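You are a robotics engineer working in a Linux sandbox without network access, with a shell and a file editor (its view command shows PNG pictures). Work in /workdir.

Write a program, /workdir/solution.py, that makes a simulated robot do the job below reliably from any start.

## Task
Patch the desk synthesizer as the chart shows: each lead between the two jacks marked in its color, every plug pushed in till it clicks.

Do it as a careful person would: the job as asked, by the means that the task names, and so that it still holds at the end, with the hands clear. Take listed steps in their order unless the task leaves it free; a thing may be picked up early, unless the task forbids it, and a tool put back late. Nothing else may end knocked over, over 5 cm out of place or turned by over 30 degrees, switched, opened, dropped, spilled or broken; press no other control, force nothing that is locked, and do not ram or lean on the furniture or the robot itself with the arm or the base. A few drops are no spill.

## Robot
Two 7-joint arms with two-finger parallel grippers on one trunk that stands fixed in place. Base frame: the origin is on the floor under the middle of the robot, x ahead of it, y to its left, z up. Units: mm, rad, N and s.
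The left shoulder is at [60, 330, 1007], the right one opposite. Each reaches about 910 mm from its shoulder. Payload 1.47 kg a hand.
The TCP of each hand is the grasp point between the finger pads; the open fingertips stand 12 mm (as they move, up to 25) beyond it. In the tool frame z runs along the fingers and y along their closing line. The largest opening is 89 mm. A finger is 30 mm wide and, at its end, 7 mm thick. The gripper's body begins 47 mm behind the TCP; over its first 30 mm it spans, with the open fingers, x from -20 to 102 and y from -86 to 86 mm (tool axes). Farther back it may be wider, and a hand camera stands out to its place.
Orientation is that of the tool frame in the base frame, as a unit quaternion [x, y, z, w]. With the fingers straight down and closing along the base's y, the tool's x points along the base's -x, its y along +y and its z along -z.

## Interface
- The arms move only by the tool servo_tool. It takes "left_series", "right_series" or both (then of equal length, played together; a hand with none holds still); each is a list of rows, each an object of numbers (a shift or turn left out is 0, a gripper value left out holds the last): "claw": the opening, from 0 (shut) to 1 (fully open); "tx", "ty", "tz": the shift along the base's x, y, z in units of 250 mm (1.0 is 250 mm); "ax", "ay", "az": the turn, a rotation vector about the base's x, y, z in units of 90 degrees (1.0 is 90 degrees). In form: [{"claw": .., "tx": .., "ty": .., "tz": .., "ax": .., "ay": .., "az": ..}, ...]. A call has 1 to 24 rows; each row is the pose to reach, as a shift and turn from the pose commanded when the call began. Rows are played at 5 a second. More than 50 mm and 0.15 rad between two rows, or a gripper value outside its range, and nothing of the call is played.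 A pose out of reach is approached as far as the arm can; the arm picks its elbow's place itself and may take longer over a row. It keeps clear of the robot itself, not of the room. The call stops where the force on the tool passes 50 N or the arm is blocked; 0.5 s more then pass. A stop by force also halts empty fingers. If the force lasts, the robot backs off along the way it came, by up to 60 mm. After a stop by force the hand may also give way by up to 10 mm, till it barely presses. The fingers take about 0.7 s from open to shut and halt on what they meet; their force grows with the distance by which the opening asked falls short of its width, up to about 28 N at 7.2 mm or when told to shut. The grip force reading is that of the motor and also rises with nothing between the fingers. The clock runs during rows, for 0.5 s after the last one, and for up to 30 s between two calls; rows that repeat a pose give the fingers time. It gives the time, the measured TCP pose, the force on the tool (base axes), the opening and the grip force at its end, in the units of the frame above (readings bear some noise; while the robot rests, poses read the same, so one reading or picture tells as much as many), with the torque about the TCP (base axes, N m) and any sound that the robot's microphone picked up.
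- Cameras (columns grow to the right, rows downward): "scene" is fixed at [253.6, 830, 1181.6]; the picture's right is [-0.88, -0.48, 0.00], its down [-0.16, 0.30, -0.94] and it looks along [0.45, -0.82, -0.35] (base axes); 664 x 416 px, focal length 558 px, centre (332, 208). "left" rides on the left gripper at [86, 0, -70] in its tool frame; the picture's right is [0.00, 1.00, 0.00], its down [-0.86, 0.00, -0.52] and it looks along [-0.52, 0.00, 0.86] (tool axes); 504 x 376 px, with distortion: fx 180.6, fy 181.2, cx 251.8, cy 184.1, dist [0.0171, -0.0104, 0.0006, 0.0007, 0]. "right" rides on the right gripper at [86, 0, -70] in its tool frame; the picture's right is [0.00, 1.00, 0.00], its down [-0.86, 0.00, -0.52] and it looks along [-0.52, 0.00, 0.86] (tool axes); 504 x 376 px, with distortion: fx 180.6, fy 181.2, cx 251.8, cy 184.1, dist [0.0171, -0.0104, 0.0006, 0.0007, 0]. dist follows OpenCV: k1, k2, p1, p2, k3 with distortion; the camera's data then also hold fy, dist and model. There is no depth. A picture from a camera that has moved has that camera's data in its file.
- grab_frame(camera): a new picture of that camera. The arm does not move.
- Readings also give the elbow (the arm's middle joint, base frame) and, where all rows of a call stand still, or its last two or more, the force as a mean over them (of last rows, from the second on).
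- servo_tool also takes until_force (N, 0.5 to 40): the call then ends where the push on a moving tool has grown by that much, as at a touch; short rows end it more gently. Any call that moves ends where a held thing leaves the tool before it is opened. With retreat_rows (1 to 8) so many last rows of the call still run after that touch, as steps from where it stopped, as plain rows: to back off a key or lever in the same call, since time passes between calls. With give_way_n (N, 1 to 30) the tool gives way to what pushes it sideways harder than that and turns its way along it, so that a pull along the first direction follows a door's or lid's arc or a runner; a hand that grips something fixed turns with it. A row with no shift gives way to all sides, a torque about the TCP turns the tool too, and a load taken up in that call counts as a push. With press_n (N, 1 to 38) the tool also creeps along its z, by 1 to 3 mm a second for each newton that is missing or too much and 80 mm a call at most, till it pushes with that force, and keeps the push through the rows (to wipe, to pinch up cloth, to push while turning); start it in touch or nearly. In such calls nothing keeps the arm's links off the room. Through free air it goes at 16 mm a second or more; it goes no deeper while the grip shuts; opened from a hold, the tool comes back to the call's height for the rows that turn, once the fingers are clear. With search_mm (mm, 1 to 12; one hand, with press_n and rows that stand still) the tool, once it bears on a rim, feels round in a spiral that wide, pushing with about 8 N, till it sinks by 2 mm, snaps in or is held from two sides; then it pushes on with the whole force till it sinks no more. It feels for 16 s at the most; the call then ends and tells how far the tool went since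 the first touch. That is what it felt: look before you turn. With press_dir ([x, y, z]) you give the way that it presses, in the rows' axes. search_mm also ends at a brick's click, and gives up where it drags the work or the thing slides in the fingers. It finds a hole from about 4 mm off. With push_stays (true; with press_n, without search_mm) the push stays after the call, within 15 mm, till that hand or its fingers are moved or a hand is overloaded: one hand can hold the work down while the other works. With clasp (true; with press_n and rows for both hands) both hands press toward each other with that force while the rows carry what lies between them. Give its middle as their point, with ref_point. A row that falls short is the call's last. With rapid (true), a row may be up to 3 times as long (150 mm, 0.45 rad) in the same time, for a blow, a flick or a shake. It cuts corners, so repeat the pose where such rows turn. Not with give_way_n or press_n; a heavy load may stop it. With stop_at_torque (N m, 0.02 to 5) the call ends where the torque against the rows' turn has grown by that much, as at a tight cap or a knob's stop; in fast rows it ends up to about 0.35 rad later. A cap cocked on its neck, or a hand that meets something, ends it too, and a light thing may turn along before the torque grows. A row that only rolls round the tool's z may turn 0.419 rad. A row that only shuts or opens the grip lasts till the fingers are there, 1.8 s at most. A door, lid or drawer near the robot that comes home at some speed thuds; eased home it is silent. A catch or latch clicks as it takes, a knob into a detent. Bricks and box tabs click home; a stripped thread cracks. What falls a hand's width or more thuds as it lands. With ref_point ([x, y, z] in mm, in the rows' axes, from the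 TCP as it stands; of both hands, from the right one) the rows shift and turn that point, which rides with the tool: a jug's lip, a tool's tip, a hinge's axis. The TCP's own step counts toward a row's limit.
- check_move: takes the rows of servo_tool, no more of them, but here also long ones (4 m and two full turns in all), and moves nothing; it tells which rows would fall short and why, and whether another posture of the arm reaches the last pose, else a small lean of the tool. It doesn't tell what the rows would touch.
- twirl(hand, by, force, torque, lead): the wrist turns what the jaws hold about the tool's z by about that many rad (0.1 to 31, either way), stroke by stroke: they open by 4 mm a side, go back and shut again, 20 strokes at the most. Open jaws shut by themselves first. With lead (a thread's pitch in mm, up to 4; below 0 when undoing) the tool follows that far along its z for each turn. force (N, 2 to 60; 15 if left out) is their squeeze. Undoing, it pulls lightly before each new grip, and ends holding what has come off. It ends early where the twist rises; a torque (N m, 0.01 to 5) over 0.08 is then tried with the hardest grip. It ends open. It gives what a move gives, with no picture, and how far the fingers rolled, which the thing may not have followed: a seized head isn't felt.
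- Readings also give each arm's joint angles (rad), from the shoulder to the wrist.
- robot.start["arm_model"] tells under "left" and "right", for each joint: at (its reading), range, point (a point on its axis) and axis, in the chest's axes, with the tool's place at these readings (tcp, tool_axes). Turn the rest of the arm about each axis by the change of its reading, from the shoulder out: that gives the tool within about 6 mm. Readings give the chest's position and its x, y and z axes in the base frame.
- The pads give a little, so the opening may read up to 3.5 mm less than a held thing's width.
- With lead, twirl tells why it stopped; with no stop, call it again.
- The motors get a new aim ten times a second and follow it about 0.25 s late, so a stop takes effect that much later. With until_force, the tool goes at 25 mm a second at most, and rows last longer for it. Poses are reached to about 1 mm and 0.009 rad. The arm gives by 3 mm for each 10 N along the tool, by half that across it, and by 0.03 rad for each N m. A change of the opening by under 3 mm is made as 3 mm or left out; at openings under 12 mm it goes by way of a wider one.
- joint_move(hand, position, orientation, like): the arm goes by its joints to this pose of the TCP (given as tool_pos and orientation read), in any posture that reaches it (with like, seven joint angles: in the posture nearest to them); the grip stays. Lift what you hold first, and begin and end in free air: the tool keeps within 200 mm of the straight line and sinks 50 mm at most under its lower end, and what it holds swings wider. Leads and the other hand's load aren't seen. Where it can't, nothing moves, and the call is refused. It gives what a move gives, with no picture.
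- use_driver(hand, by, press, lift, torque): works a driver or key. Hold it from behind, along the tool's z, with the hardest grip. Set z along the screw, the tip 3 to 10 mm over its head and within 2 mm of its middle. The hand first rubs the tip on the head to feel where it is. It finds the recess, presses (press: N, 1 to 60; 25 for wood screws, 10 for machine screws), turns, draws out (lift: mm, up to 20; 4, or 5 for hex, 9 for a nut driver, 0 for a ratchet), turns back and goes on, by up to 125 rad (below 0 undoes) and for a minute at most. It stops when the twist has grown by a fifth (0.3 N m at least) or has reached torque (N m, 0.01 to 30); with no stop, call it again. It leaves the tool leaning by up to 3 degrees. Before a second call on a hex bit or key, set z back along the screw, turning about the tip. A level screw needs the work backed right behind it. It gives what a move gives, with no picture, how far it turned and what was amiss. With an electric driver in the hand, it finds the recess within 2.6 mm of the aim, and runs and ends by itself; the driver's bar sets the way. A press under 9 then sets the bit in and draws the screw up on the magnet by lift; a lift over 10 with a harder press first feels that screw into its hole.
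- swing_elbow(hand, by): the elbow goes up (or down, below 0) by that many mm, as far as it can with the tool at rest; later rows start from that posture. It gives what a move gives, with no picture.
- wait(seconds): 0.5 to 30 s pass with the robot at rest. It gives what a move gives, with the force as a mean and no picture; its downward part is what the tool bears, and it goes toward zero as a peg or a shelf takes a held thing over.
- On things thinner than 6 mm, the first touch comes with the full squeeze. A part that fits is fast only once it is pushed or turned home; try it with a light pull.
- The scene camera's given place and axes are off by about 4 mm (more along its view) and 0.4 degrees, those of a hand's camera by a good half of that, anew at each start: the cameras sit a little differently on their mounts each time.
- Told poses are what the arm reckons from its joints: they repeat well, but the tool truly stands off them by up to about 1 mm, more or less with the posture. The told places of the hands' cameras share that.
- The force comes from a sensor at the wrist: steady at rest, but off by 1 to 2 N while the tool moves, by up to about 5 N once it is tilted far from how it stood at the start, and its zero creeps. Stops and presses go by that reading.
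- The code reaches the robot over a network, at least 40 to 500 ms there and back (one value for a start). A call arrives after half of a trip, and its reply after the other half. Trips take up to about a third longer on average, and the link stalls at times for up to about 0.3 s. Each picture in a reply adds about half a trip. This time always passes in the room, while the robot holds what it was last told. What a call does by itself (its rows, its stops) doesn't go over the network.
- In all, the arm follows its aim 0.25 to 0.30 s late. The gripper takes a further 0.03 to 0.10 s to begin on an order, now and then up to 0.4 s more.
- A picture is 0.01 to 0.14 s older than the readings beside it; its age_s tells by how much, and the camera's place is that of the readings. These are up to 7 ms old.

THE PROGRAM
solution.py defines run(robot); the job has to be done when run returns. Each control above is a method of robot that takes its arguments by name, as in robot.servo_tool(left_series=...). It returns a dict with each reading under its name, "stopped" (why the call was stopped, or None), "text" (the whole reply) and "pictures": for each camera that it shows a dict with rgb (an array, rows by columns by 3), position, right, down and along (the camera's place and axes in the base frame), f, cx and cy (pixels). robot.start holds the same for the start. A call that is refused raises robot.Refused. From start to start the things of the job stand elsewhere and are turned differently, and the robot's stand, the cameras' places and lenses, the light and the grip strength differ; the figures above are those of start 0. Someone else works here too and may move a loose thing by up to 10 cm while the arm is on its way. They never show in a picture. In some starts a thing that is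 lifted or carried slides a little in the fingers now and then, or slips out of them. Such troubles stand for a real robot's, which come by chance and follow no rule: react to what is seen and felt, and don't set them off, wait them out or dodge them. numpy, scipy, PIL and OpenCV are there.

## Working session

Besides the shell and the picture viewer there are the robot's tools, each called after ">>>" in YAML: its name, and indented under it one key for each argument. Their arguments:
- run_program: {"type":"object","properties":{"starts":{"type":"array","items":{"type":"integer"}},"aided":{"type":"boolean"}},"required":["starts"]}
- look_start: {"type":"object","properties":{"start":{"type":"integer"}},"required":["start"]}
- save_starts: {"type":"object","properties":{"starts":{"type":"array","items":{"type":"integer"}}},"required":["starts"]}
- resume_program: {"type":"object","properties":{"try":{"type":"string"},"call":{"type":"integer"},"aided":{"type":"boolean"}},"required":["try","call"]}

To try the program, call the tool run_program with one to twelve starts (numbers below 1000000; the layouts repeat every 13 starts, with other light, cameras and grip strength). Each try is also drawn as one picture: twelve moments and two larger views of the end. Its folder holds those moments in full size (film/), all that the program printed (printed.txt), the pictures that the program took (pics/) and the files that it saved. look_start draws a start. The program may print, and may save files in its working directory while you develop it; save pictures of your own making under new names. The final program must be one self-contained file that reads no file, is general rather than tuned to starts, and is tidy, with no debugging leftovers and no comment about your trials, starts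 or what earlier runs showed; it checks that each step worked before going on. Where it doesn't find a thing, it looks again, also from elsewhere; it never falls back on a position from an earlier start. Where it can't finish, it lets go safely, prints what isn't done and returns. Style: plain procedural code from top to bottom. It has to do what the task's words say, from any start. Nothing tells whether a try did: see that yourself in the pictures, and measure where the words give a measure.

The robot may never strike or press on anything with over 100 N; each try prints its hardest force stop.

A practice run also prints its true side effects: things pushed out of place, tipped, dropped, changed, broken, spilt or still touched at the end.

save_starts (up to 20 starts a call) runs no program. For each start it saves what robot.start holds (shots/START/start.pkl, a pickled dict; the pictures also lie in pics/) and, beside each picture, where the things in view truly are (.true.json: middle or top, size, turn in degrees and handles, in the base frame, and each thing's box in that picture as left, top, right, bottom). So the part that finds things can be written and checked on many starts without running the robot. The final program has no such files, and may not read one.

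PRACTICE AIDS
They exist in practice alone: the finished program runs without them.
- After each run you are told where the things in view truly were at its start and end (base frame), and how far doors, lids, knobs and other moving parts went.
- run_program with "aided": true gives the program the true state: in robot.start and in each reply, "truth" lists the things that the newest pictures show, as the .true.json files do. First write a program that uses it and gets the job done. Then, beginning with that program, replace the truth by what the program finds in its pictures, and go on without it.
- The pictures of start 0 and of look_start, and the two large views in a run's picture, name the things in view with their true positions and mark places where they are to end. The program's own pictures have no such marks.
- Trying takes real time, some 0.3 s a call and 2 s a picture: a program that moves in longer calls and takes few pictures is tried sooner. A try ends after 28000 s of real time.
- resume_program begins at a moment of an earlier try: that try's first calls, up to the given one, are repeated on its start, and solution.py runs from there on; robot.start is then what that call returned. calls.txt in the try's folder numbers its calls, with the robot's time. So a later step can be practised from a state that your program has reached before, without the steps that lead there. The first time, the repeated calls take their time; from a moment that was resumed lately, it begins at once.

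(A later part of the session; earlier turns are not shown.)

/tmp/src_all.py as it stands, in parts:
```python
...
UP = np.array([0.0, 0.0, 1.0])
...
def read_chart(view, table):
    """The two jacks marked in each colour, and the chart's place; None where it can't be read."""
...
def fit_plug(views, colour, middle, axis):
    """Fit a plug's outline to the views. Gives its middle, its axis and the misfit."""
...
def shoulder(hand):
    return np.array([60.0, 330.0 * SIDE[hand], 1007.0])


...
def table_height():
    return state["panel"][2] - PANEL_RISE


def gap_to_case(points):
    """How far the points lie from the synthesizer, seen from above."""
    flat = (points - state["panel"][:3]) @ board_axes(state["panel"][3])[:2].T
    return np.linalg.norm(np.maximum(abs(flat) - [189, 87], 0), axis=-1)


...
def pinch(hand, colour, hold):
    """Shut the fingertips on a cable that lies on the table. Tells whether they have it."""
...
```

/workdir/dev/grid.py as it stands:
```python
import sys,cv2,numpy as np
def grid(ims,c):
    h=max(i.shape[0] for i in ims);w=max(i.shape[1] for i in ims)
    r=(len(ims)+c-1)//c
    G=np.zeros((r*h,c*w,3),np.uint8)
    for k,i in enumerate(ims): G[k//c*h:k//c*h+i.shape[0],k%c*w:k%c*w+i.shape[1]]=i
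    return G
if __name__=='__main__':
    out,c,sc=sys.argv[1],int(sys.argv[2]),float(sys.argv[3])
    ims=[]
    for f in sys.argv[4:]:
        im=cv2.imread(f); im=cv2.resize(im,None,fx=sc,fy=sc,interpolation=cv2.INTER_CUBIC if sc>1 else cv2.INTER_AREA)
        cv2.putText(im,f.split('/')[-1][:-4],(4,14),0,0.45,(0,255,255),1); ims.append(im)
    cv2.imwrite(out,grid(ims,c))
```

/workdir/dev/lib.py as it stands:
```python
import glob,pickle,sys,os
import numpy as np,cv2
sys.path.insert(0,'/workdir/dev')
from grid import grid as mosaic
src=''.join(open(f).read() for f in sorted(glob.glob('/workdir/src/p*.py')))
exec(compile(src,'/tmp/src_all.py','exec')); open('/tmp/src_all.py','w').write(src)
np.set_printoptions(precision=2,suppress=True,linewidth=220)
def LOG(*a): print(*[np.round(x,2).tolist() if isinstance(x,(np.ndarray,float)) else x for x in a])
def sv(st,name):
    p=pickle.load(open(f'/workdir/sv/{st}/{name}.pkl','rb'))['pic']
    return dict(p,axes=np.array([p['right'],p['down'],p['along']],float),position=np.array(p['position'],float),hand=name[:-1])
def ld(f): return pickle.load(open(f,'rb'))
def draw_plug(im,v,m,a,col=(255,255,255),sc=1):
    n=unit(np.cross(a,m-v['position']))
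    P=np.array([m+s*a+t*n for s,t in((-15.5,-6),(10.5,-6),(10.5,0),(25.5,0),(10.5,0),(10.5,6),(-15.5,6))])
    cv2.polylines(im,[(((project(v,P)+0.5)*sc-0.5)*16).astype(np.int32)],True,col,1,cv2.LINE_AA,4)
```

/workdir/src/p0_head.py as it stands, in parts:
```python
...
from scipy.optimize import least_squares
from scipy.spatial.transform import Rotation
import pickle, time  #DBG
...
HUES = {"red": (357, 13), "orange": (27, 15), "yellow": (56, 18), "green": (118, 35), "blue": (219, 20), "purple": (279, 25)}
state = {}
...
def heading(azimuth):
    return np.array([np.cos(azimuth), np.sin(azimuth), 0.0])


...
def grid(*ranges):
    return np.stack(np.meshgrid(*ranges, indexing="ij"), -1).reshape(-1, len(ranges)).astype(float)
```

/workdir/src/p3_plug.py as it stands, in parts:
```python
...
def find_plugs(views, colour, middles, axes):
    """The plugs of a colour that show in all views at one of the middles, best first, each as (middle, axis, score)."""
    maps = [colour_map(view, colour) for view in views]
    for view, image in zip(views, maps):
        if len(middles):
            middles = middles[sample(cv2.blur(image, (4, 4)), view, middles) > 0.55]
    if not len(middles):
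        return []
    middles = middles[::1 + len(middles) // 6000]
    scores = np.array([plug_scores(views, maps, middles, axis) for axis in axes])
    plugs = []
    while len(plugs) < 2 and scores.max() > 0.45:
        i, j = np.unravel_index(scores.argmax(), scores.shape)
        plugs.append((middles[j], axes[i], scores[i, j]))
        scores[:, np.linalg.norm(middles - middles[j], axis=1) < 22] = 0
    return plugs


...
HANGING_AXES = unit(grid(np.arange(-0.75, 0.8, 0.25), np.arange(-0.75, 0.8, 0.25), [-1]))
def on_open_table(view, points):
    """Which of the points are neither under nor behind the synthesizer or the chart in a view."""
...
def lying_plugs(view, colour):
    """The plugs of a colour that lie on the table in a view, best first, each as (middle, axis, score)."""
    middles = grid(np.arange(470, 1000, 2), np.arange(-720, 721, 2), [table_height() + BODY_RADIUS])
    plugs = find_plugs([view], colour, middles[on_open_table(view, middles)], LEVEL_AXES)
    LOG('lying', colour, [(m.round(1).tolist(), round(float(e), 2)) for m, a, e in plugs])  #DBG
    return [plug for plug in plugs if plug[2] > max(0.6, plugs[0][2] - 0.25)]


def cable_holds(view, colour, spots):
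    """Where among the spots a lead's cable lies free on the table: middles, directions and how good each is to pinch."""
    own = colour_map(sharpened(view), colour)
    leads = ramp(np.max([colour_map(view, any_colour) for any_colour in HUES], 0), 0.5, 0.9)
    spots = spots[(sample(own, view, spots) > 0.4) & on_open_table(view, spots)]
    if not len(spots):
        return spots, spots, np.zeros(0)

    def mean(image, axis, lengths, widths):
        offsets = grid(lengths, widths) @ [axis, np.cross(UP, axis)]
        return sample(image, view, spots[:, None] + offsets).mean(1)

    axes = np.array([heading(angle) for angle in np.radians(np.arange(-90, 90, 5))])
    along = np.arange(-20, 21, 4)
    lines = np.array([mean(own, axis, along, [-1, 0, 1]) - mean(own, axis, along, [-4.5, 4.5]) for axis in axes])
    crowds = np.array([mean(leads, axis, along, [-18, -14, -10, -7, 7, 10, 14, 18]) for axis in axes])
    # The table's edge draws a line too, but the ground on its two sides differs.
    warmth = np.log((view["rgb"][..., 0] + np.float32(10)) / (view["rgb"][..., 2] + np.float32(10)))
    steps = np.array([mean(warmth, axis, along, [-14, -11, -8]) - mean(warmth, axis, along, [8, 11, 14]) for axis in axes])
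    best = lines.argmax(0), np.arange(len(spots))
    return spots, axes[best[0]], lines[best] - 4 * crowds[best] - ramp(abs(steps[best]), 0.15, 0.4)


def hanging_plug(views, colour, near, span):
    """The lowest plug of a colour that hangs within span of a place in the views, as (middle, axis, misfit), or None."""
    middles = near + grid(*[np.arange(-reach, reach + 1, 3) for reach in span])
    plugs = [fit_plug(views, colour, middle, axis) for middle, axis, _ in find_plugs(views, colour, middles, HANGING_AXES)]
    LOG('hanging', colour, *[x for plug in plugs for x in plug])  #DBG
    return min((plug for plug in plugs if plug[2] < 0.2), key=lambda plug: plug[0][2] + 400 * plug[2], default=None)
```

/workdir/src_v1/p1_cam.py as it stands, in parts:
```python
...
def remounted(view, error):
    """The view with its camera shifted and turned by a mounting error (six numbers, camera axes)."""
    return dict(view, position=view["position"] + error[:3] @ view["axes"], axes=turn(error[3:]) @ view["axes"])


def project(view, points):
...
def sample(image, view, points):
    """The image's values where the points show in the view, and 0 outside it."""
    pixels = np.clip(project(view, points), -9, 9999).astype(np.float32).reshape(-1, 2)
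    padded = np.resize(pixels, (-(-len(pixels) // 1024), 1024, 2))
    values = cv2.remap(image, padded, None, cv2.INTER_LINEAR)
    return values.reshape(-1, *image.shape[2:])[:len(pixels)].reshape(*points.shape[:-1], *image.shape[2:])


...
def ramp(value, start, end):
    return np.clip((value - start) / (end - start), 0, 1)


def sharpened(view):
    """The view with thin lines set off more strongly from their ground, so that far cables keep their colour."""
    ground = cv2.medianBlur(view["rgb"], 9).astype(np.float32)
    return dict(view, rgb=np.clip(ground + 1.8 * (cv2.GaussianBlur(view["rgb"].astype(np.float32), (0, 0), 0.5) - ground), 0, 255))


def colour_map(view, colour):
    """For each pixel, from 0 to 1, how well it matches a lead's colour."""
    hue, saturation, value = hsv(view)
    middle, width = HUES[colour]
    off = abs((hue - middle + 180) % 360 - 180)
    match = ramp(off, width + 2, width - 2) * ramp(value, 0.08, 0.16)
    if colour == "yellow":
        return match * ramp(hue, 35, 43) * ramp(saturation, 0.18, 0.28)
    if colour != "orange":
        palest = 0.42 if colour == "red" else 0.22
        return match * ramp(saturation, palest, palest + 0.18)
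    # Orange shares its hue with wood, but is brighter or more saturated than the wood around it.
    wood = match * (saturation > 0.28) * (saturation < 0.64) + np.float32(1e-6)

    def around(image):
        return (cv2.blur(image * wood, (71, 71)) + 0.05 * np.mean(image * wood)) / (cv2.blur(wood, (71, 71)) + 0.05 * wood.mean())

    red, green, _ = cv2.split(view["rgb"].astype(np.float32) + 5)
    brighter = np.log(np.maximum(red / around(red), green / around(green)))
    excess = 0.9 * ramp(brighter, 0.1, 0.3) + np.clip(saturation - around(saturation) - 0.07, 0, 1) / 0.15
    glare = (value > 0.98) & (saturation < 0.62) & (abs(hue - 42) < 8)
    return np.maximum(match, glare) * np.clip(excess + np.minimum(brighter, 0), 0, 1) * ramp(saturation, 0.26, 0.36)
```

```bash
cd /workdir && cat > /tmp/t.py <<'E'
exec(open('/workdir/dev/lib.py').read())
def V(*n): return [ld(glob.glob(f'/workdir/runs/032_start8/{k:03d}_*.pkl')[0]) for k in n]
m=np.array([597,39,906.]); a=-UP
for ns in ((48,49,50),(49,50),(48,49),(48,50),(46,47),(46,47,49,50)):
    print(ns,fit_plug(V(*ns),'blue',m,a))
for n in (41,42,43,48,51,52):
    v=V(n)[0]; print(n,[(t['centre'],t.get('tilt')) for t in v['truth'] if t['name']=='blue plug'],v['poses']['left'][0],v['age_s'])
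print(fit_plug(V(41,42,43),'blue',np.array([650,-30,1010.]),a)); print(v['st']['mounts'])
E
python /tmp/t.py; grep "hanging blue\|caught" runs/032_start8/log.txt | cut -c1-170 | head -12
```

```text
(48, 49, 50) (array([597.12,  38.88, 905.73]), array([-0.02,  0.04, -1.  ]), np.float64(0.07744806352507075))
(49, 50) (array([597.85,  38.41, 905.28]), array([-0.03,  0.03, -1.  ]), np.float64(0.06476230836687524))
(48, 49) (array([597.  ,  39.03, 905.7 ]), array([-0.01,  0.05, -1.  ]), np.float64(0.06511683863381701))
(48, 50) (array([596.88,  39.15, 905.76]), array([-0.  ,  0.01, -1.  ]), np.float64(0.09424880719732186))
(46, 47) (array([597.58,  37.79, 906.23]), array([-0.03,  0.04, -1.  ]), np.float64(0.05989518928125246))
(46, 47, 49, 50) (array([597.28,  38.56, 906.1 ]), array([-0.02,  0.03, -1.  ]), np.float64(0.07029755104706631))
41 [([650.0, 5.0, 1112.0], 3), ([690.0, -40.0, 1005.0], 2)] [ 660.3   17.8 1029.8] 0.091
42 [([650.0, 5.0, 1111.0], 3), ([690.0, -40.0, 1005.0], 2)] [ 627.6  -21.  1029. ] 0.106
43 [([650.0, 5.0, 1112.0], 3), ([690.0, -40.0, 1005.0], 2)] [ 641.2    2.  1029.8] 0.089
48 [([596.0, 40.0, 909.0], 3), ([632.0, -10.0, 808.0], 0)] [568.6  94.5 931.2] 0.112
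51 [([681.0, 34.0, 876.0], 5), ([632.0, -10.0, 808.0], 0)] [672.6  36.9 886.8] 0.104
52 [([680.0, 35.0, 839.0], 5), ([632.0, -10.0, 808.0], 0)] [671.8  37.5 849.4] 0.107
(array([ 649.96,  -29.5 , 1009.96]), array([-0., -0., -1.]), np.float64(0.015017002288972573))
{'left': array([ 1.41, -0.45, -1.13, -0.  ,  0.  ,  0.  ]), 'right': array([-1.62, -0.68,  4.74,  0.  ,  0.  ,  0.  ])}
 120.8 caught 12.4 [-11.7, -0.48, 13.4] [-0.96, -0.0, 0.29] from pinch [2.05, 5.49, -242.97] [0.04, -0.08, -1.0]
 161.3 caught 12.4 [-11.44, 0.39, 13.05] [-0.96, -0.0, 0.29] from pinch [9.12, -32.39, -114.92] [0.09, -0.13, -0.99]
 235.6 hanging blue [690.39, -40.09, 1004.55] [0.02, 0.03, -1.0] 0.04 [690.29, -40.01, 1003.3] [0.11, -0.04, -0.99] 0.01
 242.9 hanging blue [689.62, -40.23, 1003.93] [0.01, 0.02, -1.0] 0.02 [689.69, -40.23, 1003.91] [0.01, 0.03, -1.0] 0.03
 247.8 caught 12.0 [-11.41, 0.13, 14.7] [-0.95, -0.0, 0.31] from pinch [38.83, -10.17, -235.73] [0.01, 0.02, -1.0]
 289.3 hanging blue [597.52, 37.83, 906.3] [-0.02, 0.04, -1.0] 0.07 [597.94, 37.62, 904.22] [0.02, 0.02, -1.0] 0.05
 296.2 hanging blue [597.02, 39.01, 905.87] [-0.02, 0.05, -1.0] 0.08 [597.4, 38.67, 904.35] [0.06, -0.0, -1.0] 0.08
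 300.6 caught 12.0 [-11.34, -0.08, 14.23] [-0.95, -0.0, 0.31] from pinch [-2.7, 29.67, -134.25] [0.06, -0.0, -1.0]
 422.7 caught 12.4 [-11.42, -0.42, 14.11] [-0.95, 0.0, 0.31] from pinch [3.3, 13.75, -167.82] [-0.1, 0.59, -0.8]
 459.4 caught 12.4 [-11.3, -0.57, 13.89] [-0.95, 0.0, 0.31] from pinch [2.41, 12.63, -169.67] [-0.08, 0.54, -0.84]
 494.0 caught 12.4 [-11.09, 0.05, 14.17] [-0.95, 0.0, 0.31] from pinch [2.69, 13.04, -171.12] [-0.08, 0.53, -0.85]
 528.8 caught 12.4 [-11.29, 1.18, 14.46] [-0.95, 0.0, 0.31] from pinch [2.68, 13.42, -170.53] [-0.09, 0.52, -0.85]
```

```bash
cd /workdir && cp -r src src_v2 && python - <<'E'
p='src/p0_head.py'; s=open(p).read()
s=s.replace("from scipy.spatial.transform import Rotation","from scipy.sparse.csgraph import dijkstra\nfrom scipy.spatial.distance import cdist\nfrom scipy.spatial.transform import Rotation")
open(p,'w').write(s)

p='src/p1_cam.py'; s=open(p).read()
s=s.replace("padded = np.resize(pixels, (-(-len(pixels) // 1024), 1024, 2))","padded = np.resize(pixels, (len(pixels) // 1024 + 1, 1024, 2))")
s=s.replace('''    return np.maximum(match, glare) * np.clip(excess + np.minimum(brighter, 0), 0, 1) * ramp(saturation, 0.26, 0.36)
''','''    return np.maximum(match, glare) * np.clip(excess + np.minimum(brighter, 0), 0, 1) * ramp(saturation, 0.26, 0.36)


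def lead_map(view, colours):
    """For each pixel, from 0 to 1, whether something thin in one of the colours stands out from its ground."""
    logs = np.log(view["rgb"] + np.float32(10)) - np.log(cv2.medianBlur(view["rgb"], 31) + np.float32(10))
    return ramp(np.max([colour_map(view, colour) for colour in colours], 0), 0.5, 0.9) * ramp(abs(logs).max(2), 0.2, 0.35)
''')
open(p,'w').write(s)

p='src/p3_plug.py'; s=open(p).read()
s=s.replace('''        if len(middles):
            middles = middles[sample(cv2.blur(image, (4, 4)), view, middles) > 0.55]
''','''        middles = middles[sample(cv2.blur(image, (4, 4)), view, middles) > 0.55]
''')
a=s.index("def cable_holds"); 
s=s[:a]+'''def hanging_plug(views, colour, near, span):
    """The lowest plug of a colour that hangs free within span of a place, as (middle, axis, misfit), or None."""
    middles = near + grid(*[np.arange(-reach, reach + 1, 3) for reach in span])
    plugs = [fit_plug(views, colour, middle, axis) for middle, axis, _ in find_plugs(views, colour, middles, HANGING_AXES)]
    LOG('hanging', colour, *[x for plug in plugs for x in plug])  #DBG
    plugs = [plug for plug in plugs if plug[2] < 0.2 and plug[0][2] > state["panel"][2] + 45]
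    return min(plugs, key=lambda plug: 30 * (plug[0][2] > min(other[0][2] for other in plugs) + 15) + 400 * plug[2], default=None)


# ---------------------------------------------------------------- cables

def cable_holds(views, colour, spots):
    """Those of the spots at which a lead's cable shows in all views, its directions there and how good each is to pinch.

    The directions are level and point away from the shoulder."""
    owns = [colour_map(sharpened(view), colour) for view in views]
    for view, own in zip(views, owns):
        spots = spots[sample(own, view, spots) > 0.4]
    spots = spots[::1 + len(spots) // 3000]

    def strip(images, directions, lengths, widths):
        offsets = grid(lengths, widths)
        points = spots[:, None] + offsets[:, :1] * directions[:, None] + offsets[:, 1:] * np.cross(UP, directions)[:, None]
        return np.array([sample(image, view, points) for image, view in zip(images, views)])

    axes = np.array([heading(angle) for angle in np.radians(np.arange(-90, 90, 5))])
    along, footprint = np.arange(-16, 17, 4), np.arange(-8, 28, 2)
    lines = np.array([(strip(owns, axis, along, [-1, 0, 1]).mean(2) - strip(owns, axis, along, [-4.5, 4.5]).mean(2)).min(0)
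                      for axis in axes[:, None]])
    directions = axes[lines.argmax(0)]
    directions *= np.sign(np.sum(directions * (spots - shoulder(views[0]["hand"])), 1))[:, None]

    # The fingertips must come down neither on another lead nor on this one's other end.
    strangers = strip([lead_map(view, set(HUES) - {colour}) for view in views], directions, footprint, np.arange(-14, 15, 2))
    own = strip([lead_map(view, [colour]) for view in views], directions, footprint, [-14, -12, -10, -8, 8, 10, 12, 14])
    crowded = ramp(strangers.min(0).sum(1) + own.min(0).sum(1), 0.5, 5)

    # The table's edge draws a line too, but the ground on its two sides differs.
    warmth = [np.log((view["rgb"][..., 0] + np.float32(10)) / (view["rgb"][..., 2] + np.float32(10))) for view in views]
    step = abs(strip(warmth, directions, along, [8, 11, 14]) - strip(warmth, directions, along, [-8, -11, -14])).mean((0, 2))
    return spots, directions, lines.max(0) - 1.2 * crowded - 0.6 * ramp(step, 0.2, 0.45)


def along_cable(spots, ends):
    """For each spot of a cable, how far it is along the cable to the nearest of the ends, and the first step on that way."""
    points = np.vstack([spots, ends])
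    gaps = cdist(points, points)
    costs = np.where(gaps < 45, gaps + 0.2 + 1.5 * np.maximum(gaps - 14, 0), 0)
    lengths, previous, _ = dijkstra(costs, indices=range(len(spots), len(points)), min_only=True, return_predecessors=True)
    return lengths[:len(spots)], points[np.maximum(previous[:len(spots)], 0)] - spots


'''
open(p,'w').write(s)
E
cat > dev/t10.py <<'E'
exec(open('/workdir/dev/lib.py').read())
LOG=lambda *a:None
import time
cal=ld('v/cal.pkl'); ims=[]
sts=[int(a) for a in sys.argv[2:]]; h=sys.argv[1]
for st in sts:
    state['panel'],mounts=cal[st][:2]
    state['chart']=read_chart(remounted(sv(st,'right5'),mounts['right']),740)[1]
    v=sv(st,h+'0'); im=cv2.resize(v['rgb'][:,:,::-1],None,fx=2,fy=2); lm=lead_map(v,HUES)
    for c in (('red','green','orange') if h=='left' else ('blue','yellow','purple')):
        S=grid(np.arange(496,900,2),np.arange(-720,721,2),[table_height()+2]); S=S[on_open_table(v,S)]
        t=time.time(); S,D,M=cable_holds([v],c,S); P=np.array([p[0] for p in lying_plugs(v,c)]); L,W=along_cable(S,P)
        m=M-np.minimum(1.0,abs(L-133)/40)-1.5*ramp(gap_to_case(S),50,32)-9*(L>200); k=m.argmax()
        print(st,c,len(S),'M %.2f L %.0f eu %.0f m %.2f ahead %d  %.1fs'%(M[k],L[k],cdist(S[k:k+1],P).min(),m[k],np.sign(W[k]@D[k]),time.time()-t),end=' | ')
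        n=np.cross(UP,D[k]); Q=np.array([S[k]+a*D[k]+b*n for a,b in((-5,-14),(25,-14),(25,14),(-5,14))])
        cv2.polylines(im,[(project(v,Q)*2).astype(np.int32)],True,(255,255,255),1)
    print()
    ims+=[im[120:620,220:800],cv2.resize(np.dstack([(lm*255).astype(np.uint8)]*3),None,fx=2,fy=2)[120:620,220:800]]
cv2.imwrite('v/a.png',cv2.resize(mosaic(ims,6),None,fx=0.55,fy=0.55,interpolation=cv2.INTER_AREA))
E
python dev/t10.py left 0 1 2 3 4 5 6 7 8 9 11 12
```

```text
0 red 700 M 0.93 L 133 eu 130 m 0.92 ahead 1  0.4s | 0 green 558 M 0.35 L 132 eu 129 m 0.31 ahead 1  0.3s | 0 orange 1044 M 0.80 L 134 eu 131 m 0.78 ahead 1  0.5s | 
1 red 748 M 0.93 L 133 eu 127 m 0.93 ahead 1  0.4s | 1 green 519 M -0.35 L 127 eu 125 m -0.85 ahead 1  0.3s | 1 orange 2115 M 0.67 L 134 eu 131 m 0.65 ahead 1  1.0s | 
2 red 584 M 0.87 L 125 eu 123 m 0.68 ahead 1  0.4s | 2 green 661 M 0.72 L 71 eu 69 m -0.28 ahead 1  0.4s | 2 orange 1371 M 0.78 L 124 eu 121 m 0.54 ahead 1  0.6s | 
3 red 808 M 0.83 L 133 eu 130 m 0.82 ahead 1  0.4s | 3 green 694 M 0.22 L 104 eu 102 m -0.50 ahead 1  0.4s | 3 orange 1019 M 0.66 L 131 eu 128 m 0.62 ahead 1  0.5s | 
4 red 693 M 0.77 L 130 eu 127 m 0.69 ahead 1  0.4s | 4 green 750 M 0.52 L 126 eu 124 m 0.36 ahead 1  0.4s | 4 orange 1973 M 0.47 L 133 eu 130 m 0.47 ahead 1  0.8s | 
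5 red 705 M 0.86 L 145 eu 134 m 0.58 ahead 1  0.4s | 5 green 693 M 0.26 L 132 eu 129 m 0.23 ahead 1  0.4s | 5 orange 1909 M 0.55 L 161 eu 158 m -0.16 ahead 1  0.8s | 
6 red 775 M 0.94 L 133 eu 130 m 0.94 ahead 1  0.4s | 6 green 631 M 0.55 L 167 eu 161 m -0.38 ahead 1  0.4s | 6 orange 1935 M 0.64 L 131 eu 129 m 0.60 ahead 1  0.8s | 
7 red 687 M 0.94 L 112 eu 109 m 0.40 ahead 1  0.4s | 7 green 625 M -0.24 L 133 eu 130 m -0.25 ahead 1  0.3s | 7 orange 2161 M 0.68 L 134 eu 131 m 0.66 ahead 1  1.0s | 
8 red 734 M 0.52 L 133 eu 79 m 0.51 ahead 1  0.4s | 8 green 678 M -0.22 L 72 eu 70 m -1.22 ahead 1  0.4s | 8 orange 1909 M 0.60 L 133 eu 130 m 0.60 ahead 1  0.8s | 
9 red 613 M 0.97 L 136 eu 133 m 0.90 ahead 1  0.2s | 9 green 516 M -0.21 L 139 eu 136 m -0.44 ahead 1  0.2s | 9 orange 1110 M 0.78 L 133 eu 130 m 0.77 ahead 1  0.3s | 
11 red 737 M 0.94 L 132 eu 129 m 0.91 ahead 1  0.2s | 11 green 723 M -0.23 L 132 eu 129 m -0.25 ahead 1  0.2s | 11 orange 2033 M 0.69 L 119 eu 116 m 0.34 ahead 1  0.7s | 
12 red 454 M 0.84 L 133 eu 130 m 0.84 ahead 1  0.2s | 12 green 749 M 0.21 L 115 eu 112 m -0.24 ahead 1  0.3s | 12 orange 1496 M 0.66 L 128 eu 125 m 0.54 ahead 1  0.4s | 
```

View /workdir/v/a.png

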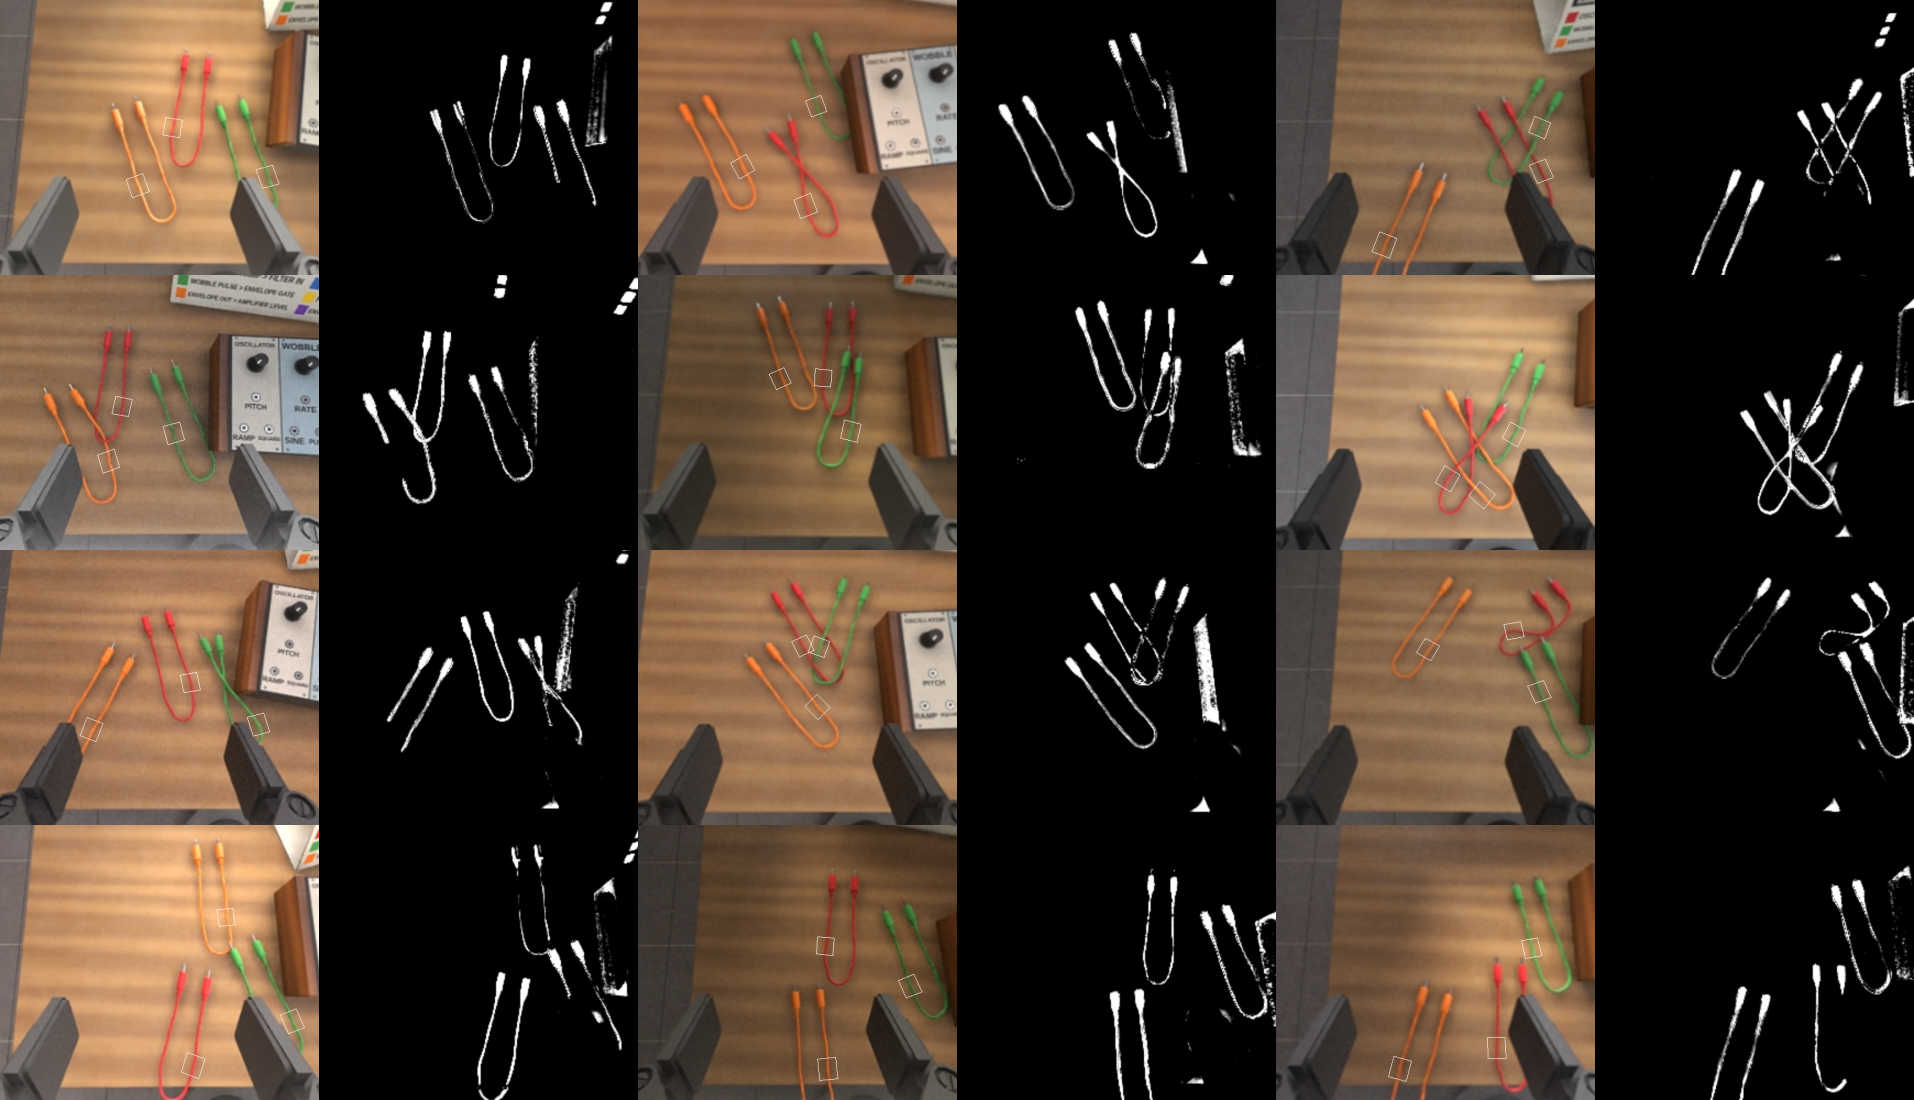

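```bash
cd /workdir && python - <<'E'
p='src/p3_plug.py'; s=open(p).read()
a=s.index("    strangers = strip("); b=s.index("    # The table's edge")
s=s[:a]+'''    beside = strip([lead_map(view) for view in views], directions, footprint, [-14, -12, -10, -8, -6.5, 6.5, 8, 10, 12, 14])
    crowded = ramp(beside.min(0).sum(1), 1, 8)

'''+s[b:]
s=s.replace("step = abs(strip(warmth, directions, along, [8, 11, 14]) - strip(warmth, directions, along, [-8, -11, -14])).mean((0, 2))",
"step = abs(np.mean(strip(warmth, directions, along, [8, 11, 14]) - strip(warmth, directions, along, [-8, -11, -14]), (0, 2)))")
open(p,'w').write(s)
p='src/p1_cam.py'; s=open(p).read()
s=s.replace('def lead_map(view, colours):\n    """For each pixel, from 0 to 1, whether something thin in one of the colours','def lead_map(view):\n    """For each pixel, from 0 to 1, whether something thin in any lead\'s colour').replace("for colour in colours], 0), 0.5, 0.9)","for colour in HUES], 0), 0.5, 0.9)")
open(p,'w').write(s)
E
sed -i 's/lead_map(v,HUES)/lead_map(v)/' dev/t10.py; python dev/t10.py right 0 1 2 3 4 5 6 7 8 9 10 11 12 | sed 's/ahead/a/g;s/ eu [0-9]*//g'; python dev/t10.py left 0 1 2 3 4 5 6 7 8 9 11 12 | sed 's/ahead/a/g;s/ eu [0-9]*//g'
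```

```text
0 blue 621 M 0.92 L 133 m 0.91 a 1  0.2s | 0 yellow 982 M 0.75 L 133 m 0.75 a 1  0.3s | 0 purple 637 M 0.93 L 134 m 0.91 a 1  0.2s | 
1 blue 665 M 0.91 L 133 m 0.90 a 1  0.2s | 1 yellow 1056 M 0.51 L 134 m 0.49 a 1  0.3s | 1 purple 727 M 0.97 L 132 m 0.94 a 1  0.2s | 
2 blue 631 M 0.91 L 133 m 0.90 a 1  0.2s | 2 yellow 910 M 0.79 L 132 m 0.76 a 1  0.2s | 2 purple 582 M 0.90 L 133 m 0.90 a 1  0.2s | 
3 blue 734 M 0.64 L 126 m 0.47 a 1  0.2s | 3 yellow 1011 M 0.58 L 134 m 0.55 a 1  0.3s | 3 purple 750 M 0.94 L 133 m 0.93 a 1  0.2s | 
4 blue 595 M 0.84 L 134 m 0.82 a 1  0.2s | 4 yellow 989 M 0.84 L 133 m 0.84 a 1  0.3s | 4 purple 620 M 0.88 L 133 m 0.88 a 1  0.2s | 
5 blue 641 M 0.95 L 135 m 0.91 a 1  0.2s | 5 yellow 1071 M 0.62 L 134 m 0.60 a 1  0.3s | 5 purple 699 M 0.76 L 146 m 0.44 a 1  0.2s | 
6 blue 669 M 0.95 L 133 m 0.94 a 1  0.2s | 6 yellow 1024 M 0.69 L 112 m 0.15 a 1  0.3s | 6 purple 717 M 0.97 L 132 m 0.95 a 1  0.2s | 
7 blue 449 M 0.83 L 108 m 0.22 a 1  0.2s | 7 yellow 1012 M 0.66 L 132 m 0.65 a 1  0.3s | 7 purple 706 M 0.97 L 133 m 0.96 a 1  0.2s | 
8 blue 720 M 0.94 L 131 m 0.89 a 1  0.2s | 8 yellow 1134 M 0.63 L 132 m 0.60 a 1  0.3s | 8 purple 728 M 0.90 L 102 m 0.14 a 1  0.2s | 
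9 blue 645 M 0.89 L 134 m 0.88 a 1  0.2s | 9 yellow 1132 M 0.52 L 133 m 0.52 a 1  0.3s | 9 purple 722 M 0.90 L 133 m 0.90 a 1  0.2s | 
10 blue 709 M 0.96 L 133 m 0.96 a 1  0.2s | 10 yellow 801 M 0.57 L 128 m 0.44 a 1  0.3s | 10 purple 687 M 0.94 L 133 m 0.93 a 1  0.2s | 
11 blue 744 M 0.95 L 133 m 0.95 a 1  0.2s | 11 yellow 1178 M 0.54 L 133 m 0.53 a 1  0.3s | 11 purple 553 M 0.94 L 134 m 0.93 a 1  0.2s | 
12 blue 624 M 0.92 L 135 m 0.88 a 1  0.2s | 12 yellow 1151 M 0.54 L 136 m 0.47 a 1  0.3s | 12 purple 796 M 0.93 L 136 m 0.86 a 1  0.2s | 
0 red 700 M 0.93 L 133 m 0.92 a 1  0.2s | 0 green 558 M 0.97 L 132 m 0.94 a 1  0.2s | 0 orange 1044 M 0.80 L 134 m 0.78 a 1  0.3s | 
1 red 748 M 0.93 L 133 m 0.93 a 1  0.2s | 1 green 519 M 0.85 L 127 m 0.35 a 1  0.2s | 1 orange 2115 M 0.67 L 134 m 0.65 a 1  0.6s | 
2 red 584 M 0.94 L 127 m 0.80 a 1  0.2s | 2 green 661 M 0.99 L 66 m -0.01 a 1  0.2s | 2 orange 1371 M 0.78 L 124 m 0.54 a 1  0.4s | 
3 red 808 M 0.83 L 133 m 0.82 a 1  0.3s | 3 green 694 M 0.93 L 114 m 0.40 a 1  0.2s | 3 orange 1019 M 0.66 L 131 m 0.62 a 1  0.3s | 
4 red 693 M 0.77 L 132 m 0.74 a 1  0.2s | 4 green 750 M 0.98 L 133 m 0.98 a 1  0.2s | 4 orange 1973 M 0.44 L 134 m 0.42 a 1  0.6s | 
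5 red 705 M 0.88 L 142 m 0.66 a 1  0.2s | 5 green 693 M 0.97 L 132 m 0.94 a 1  0.2s | 5 orange 1909 M 0.55 L 161 m -0.16 a 1  0.5s | 
6 red 775 M 0.94 L 133 m 0.94 a 1  0.2s | 6 green 631 M 0.40 L 140 m -0.08 a 1  0.2s | 6 orange 1935 M 0.60 L 133 m 0.59 a 1  0.5s | 
7 red 687 M 0.46 L 134 m 0.43 a 1  0.2s | 7 green 625 M 0.74 L 133 m 0.74 a 1  0.2s | 7 orange 2161 M 0.68 L 134 m 0.66 a 1  0.6s | 
8 red 734 M 0.52 L 133 m 0.51 a 1  0.2s | 8 green 678 M 0.98 L 72 m -0.02 a 1  0.2s | 8 orange 1909 M 0.60 L 133 m 0.60 a 1  0.5s | 
9 red 613 M 0.97 L 136 m 0.90 a 1  0.2s | 9 green 516 M 0.88 L 150 m 0.47 a 1  0.2s | 9 orange 1110 M 0.78 L 133 m 0.77 a 1  0.3s | 
11 red 737 M 0.94 L 132 m 0.91 a 1  0.2s | 11 green 723 M 0.97 L 132 m 0.95 a 1  0.2s | 11 orange 2033 M 0.69 L 119 m 0.34 a 1  0.6s | 
12 red 454 M 0.84 L 133 m 0.84 a 1  0.2s | 12 green 749 M 0.97 L 134 m 0.95 a 1  0.2s | 12 orange 1496 M 0.66 L 128 m 0.54 a 1  0.4s | 
```

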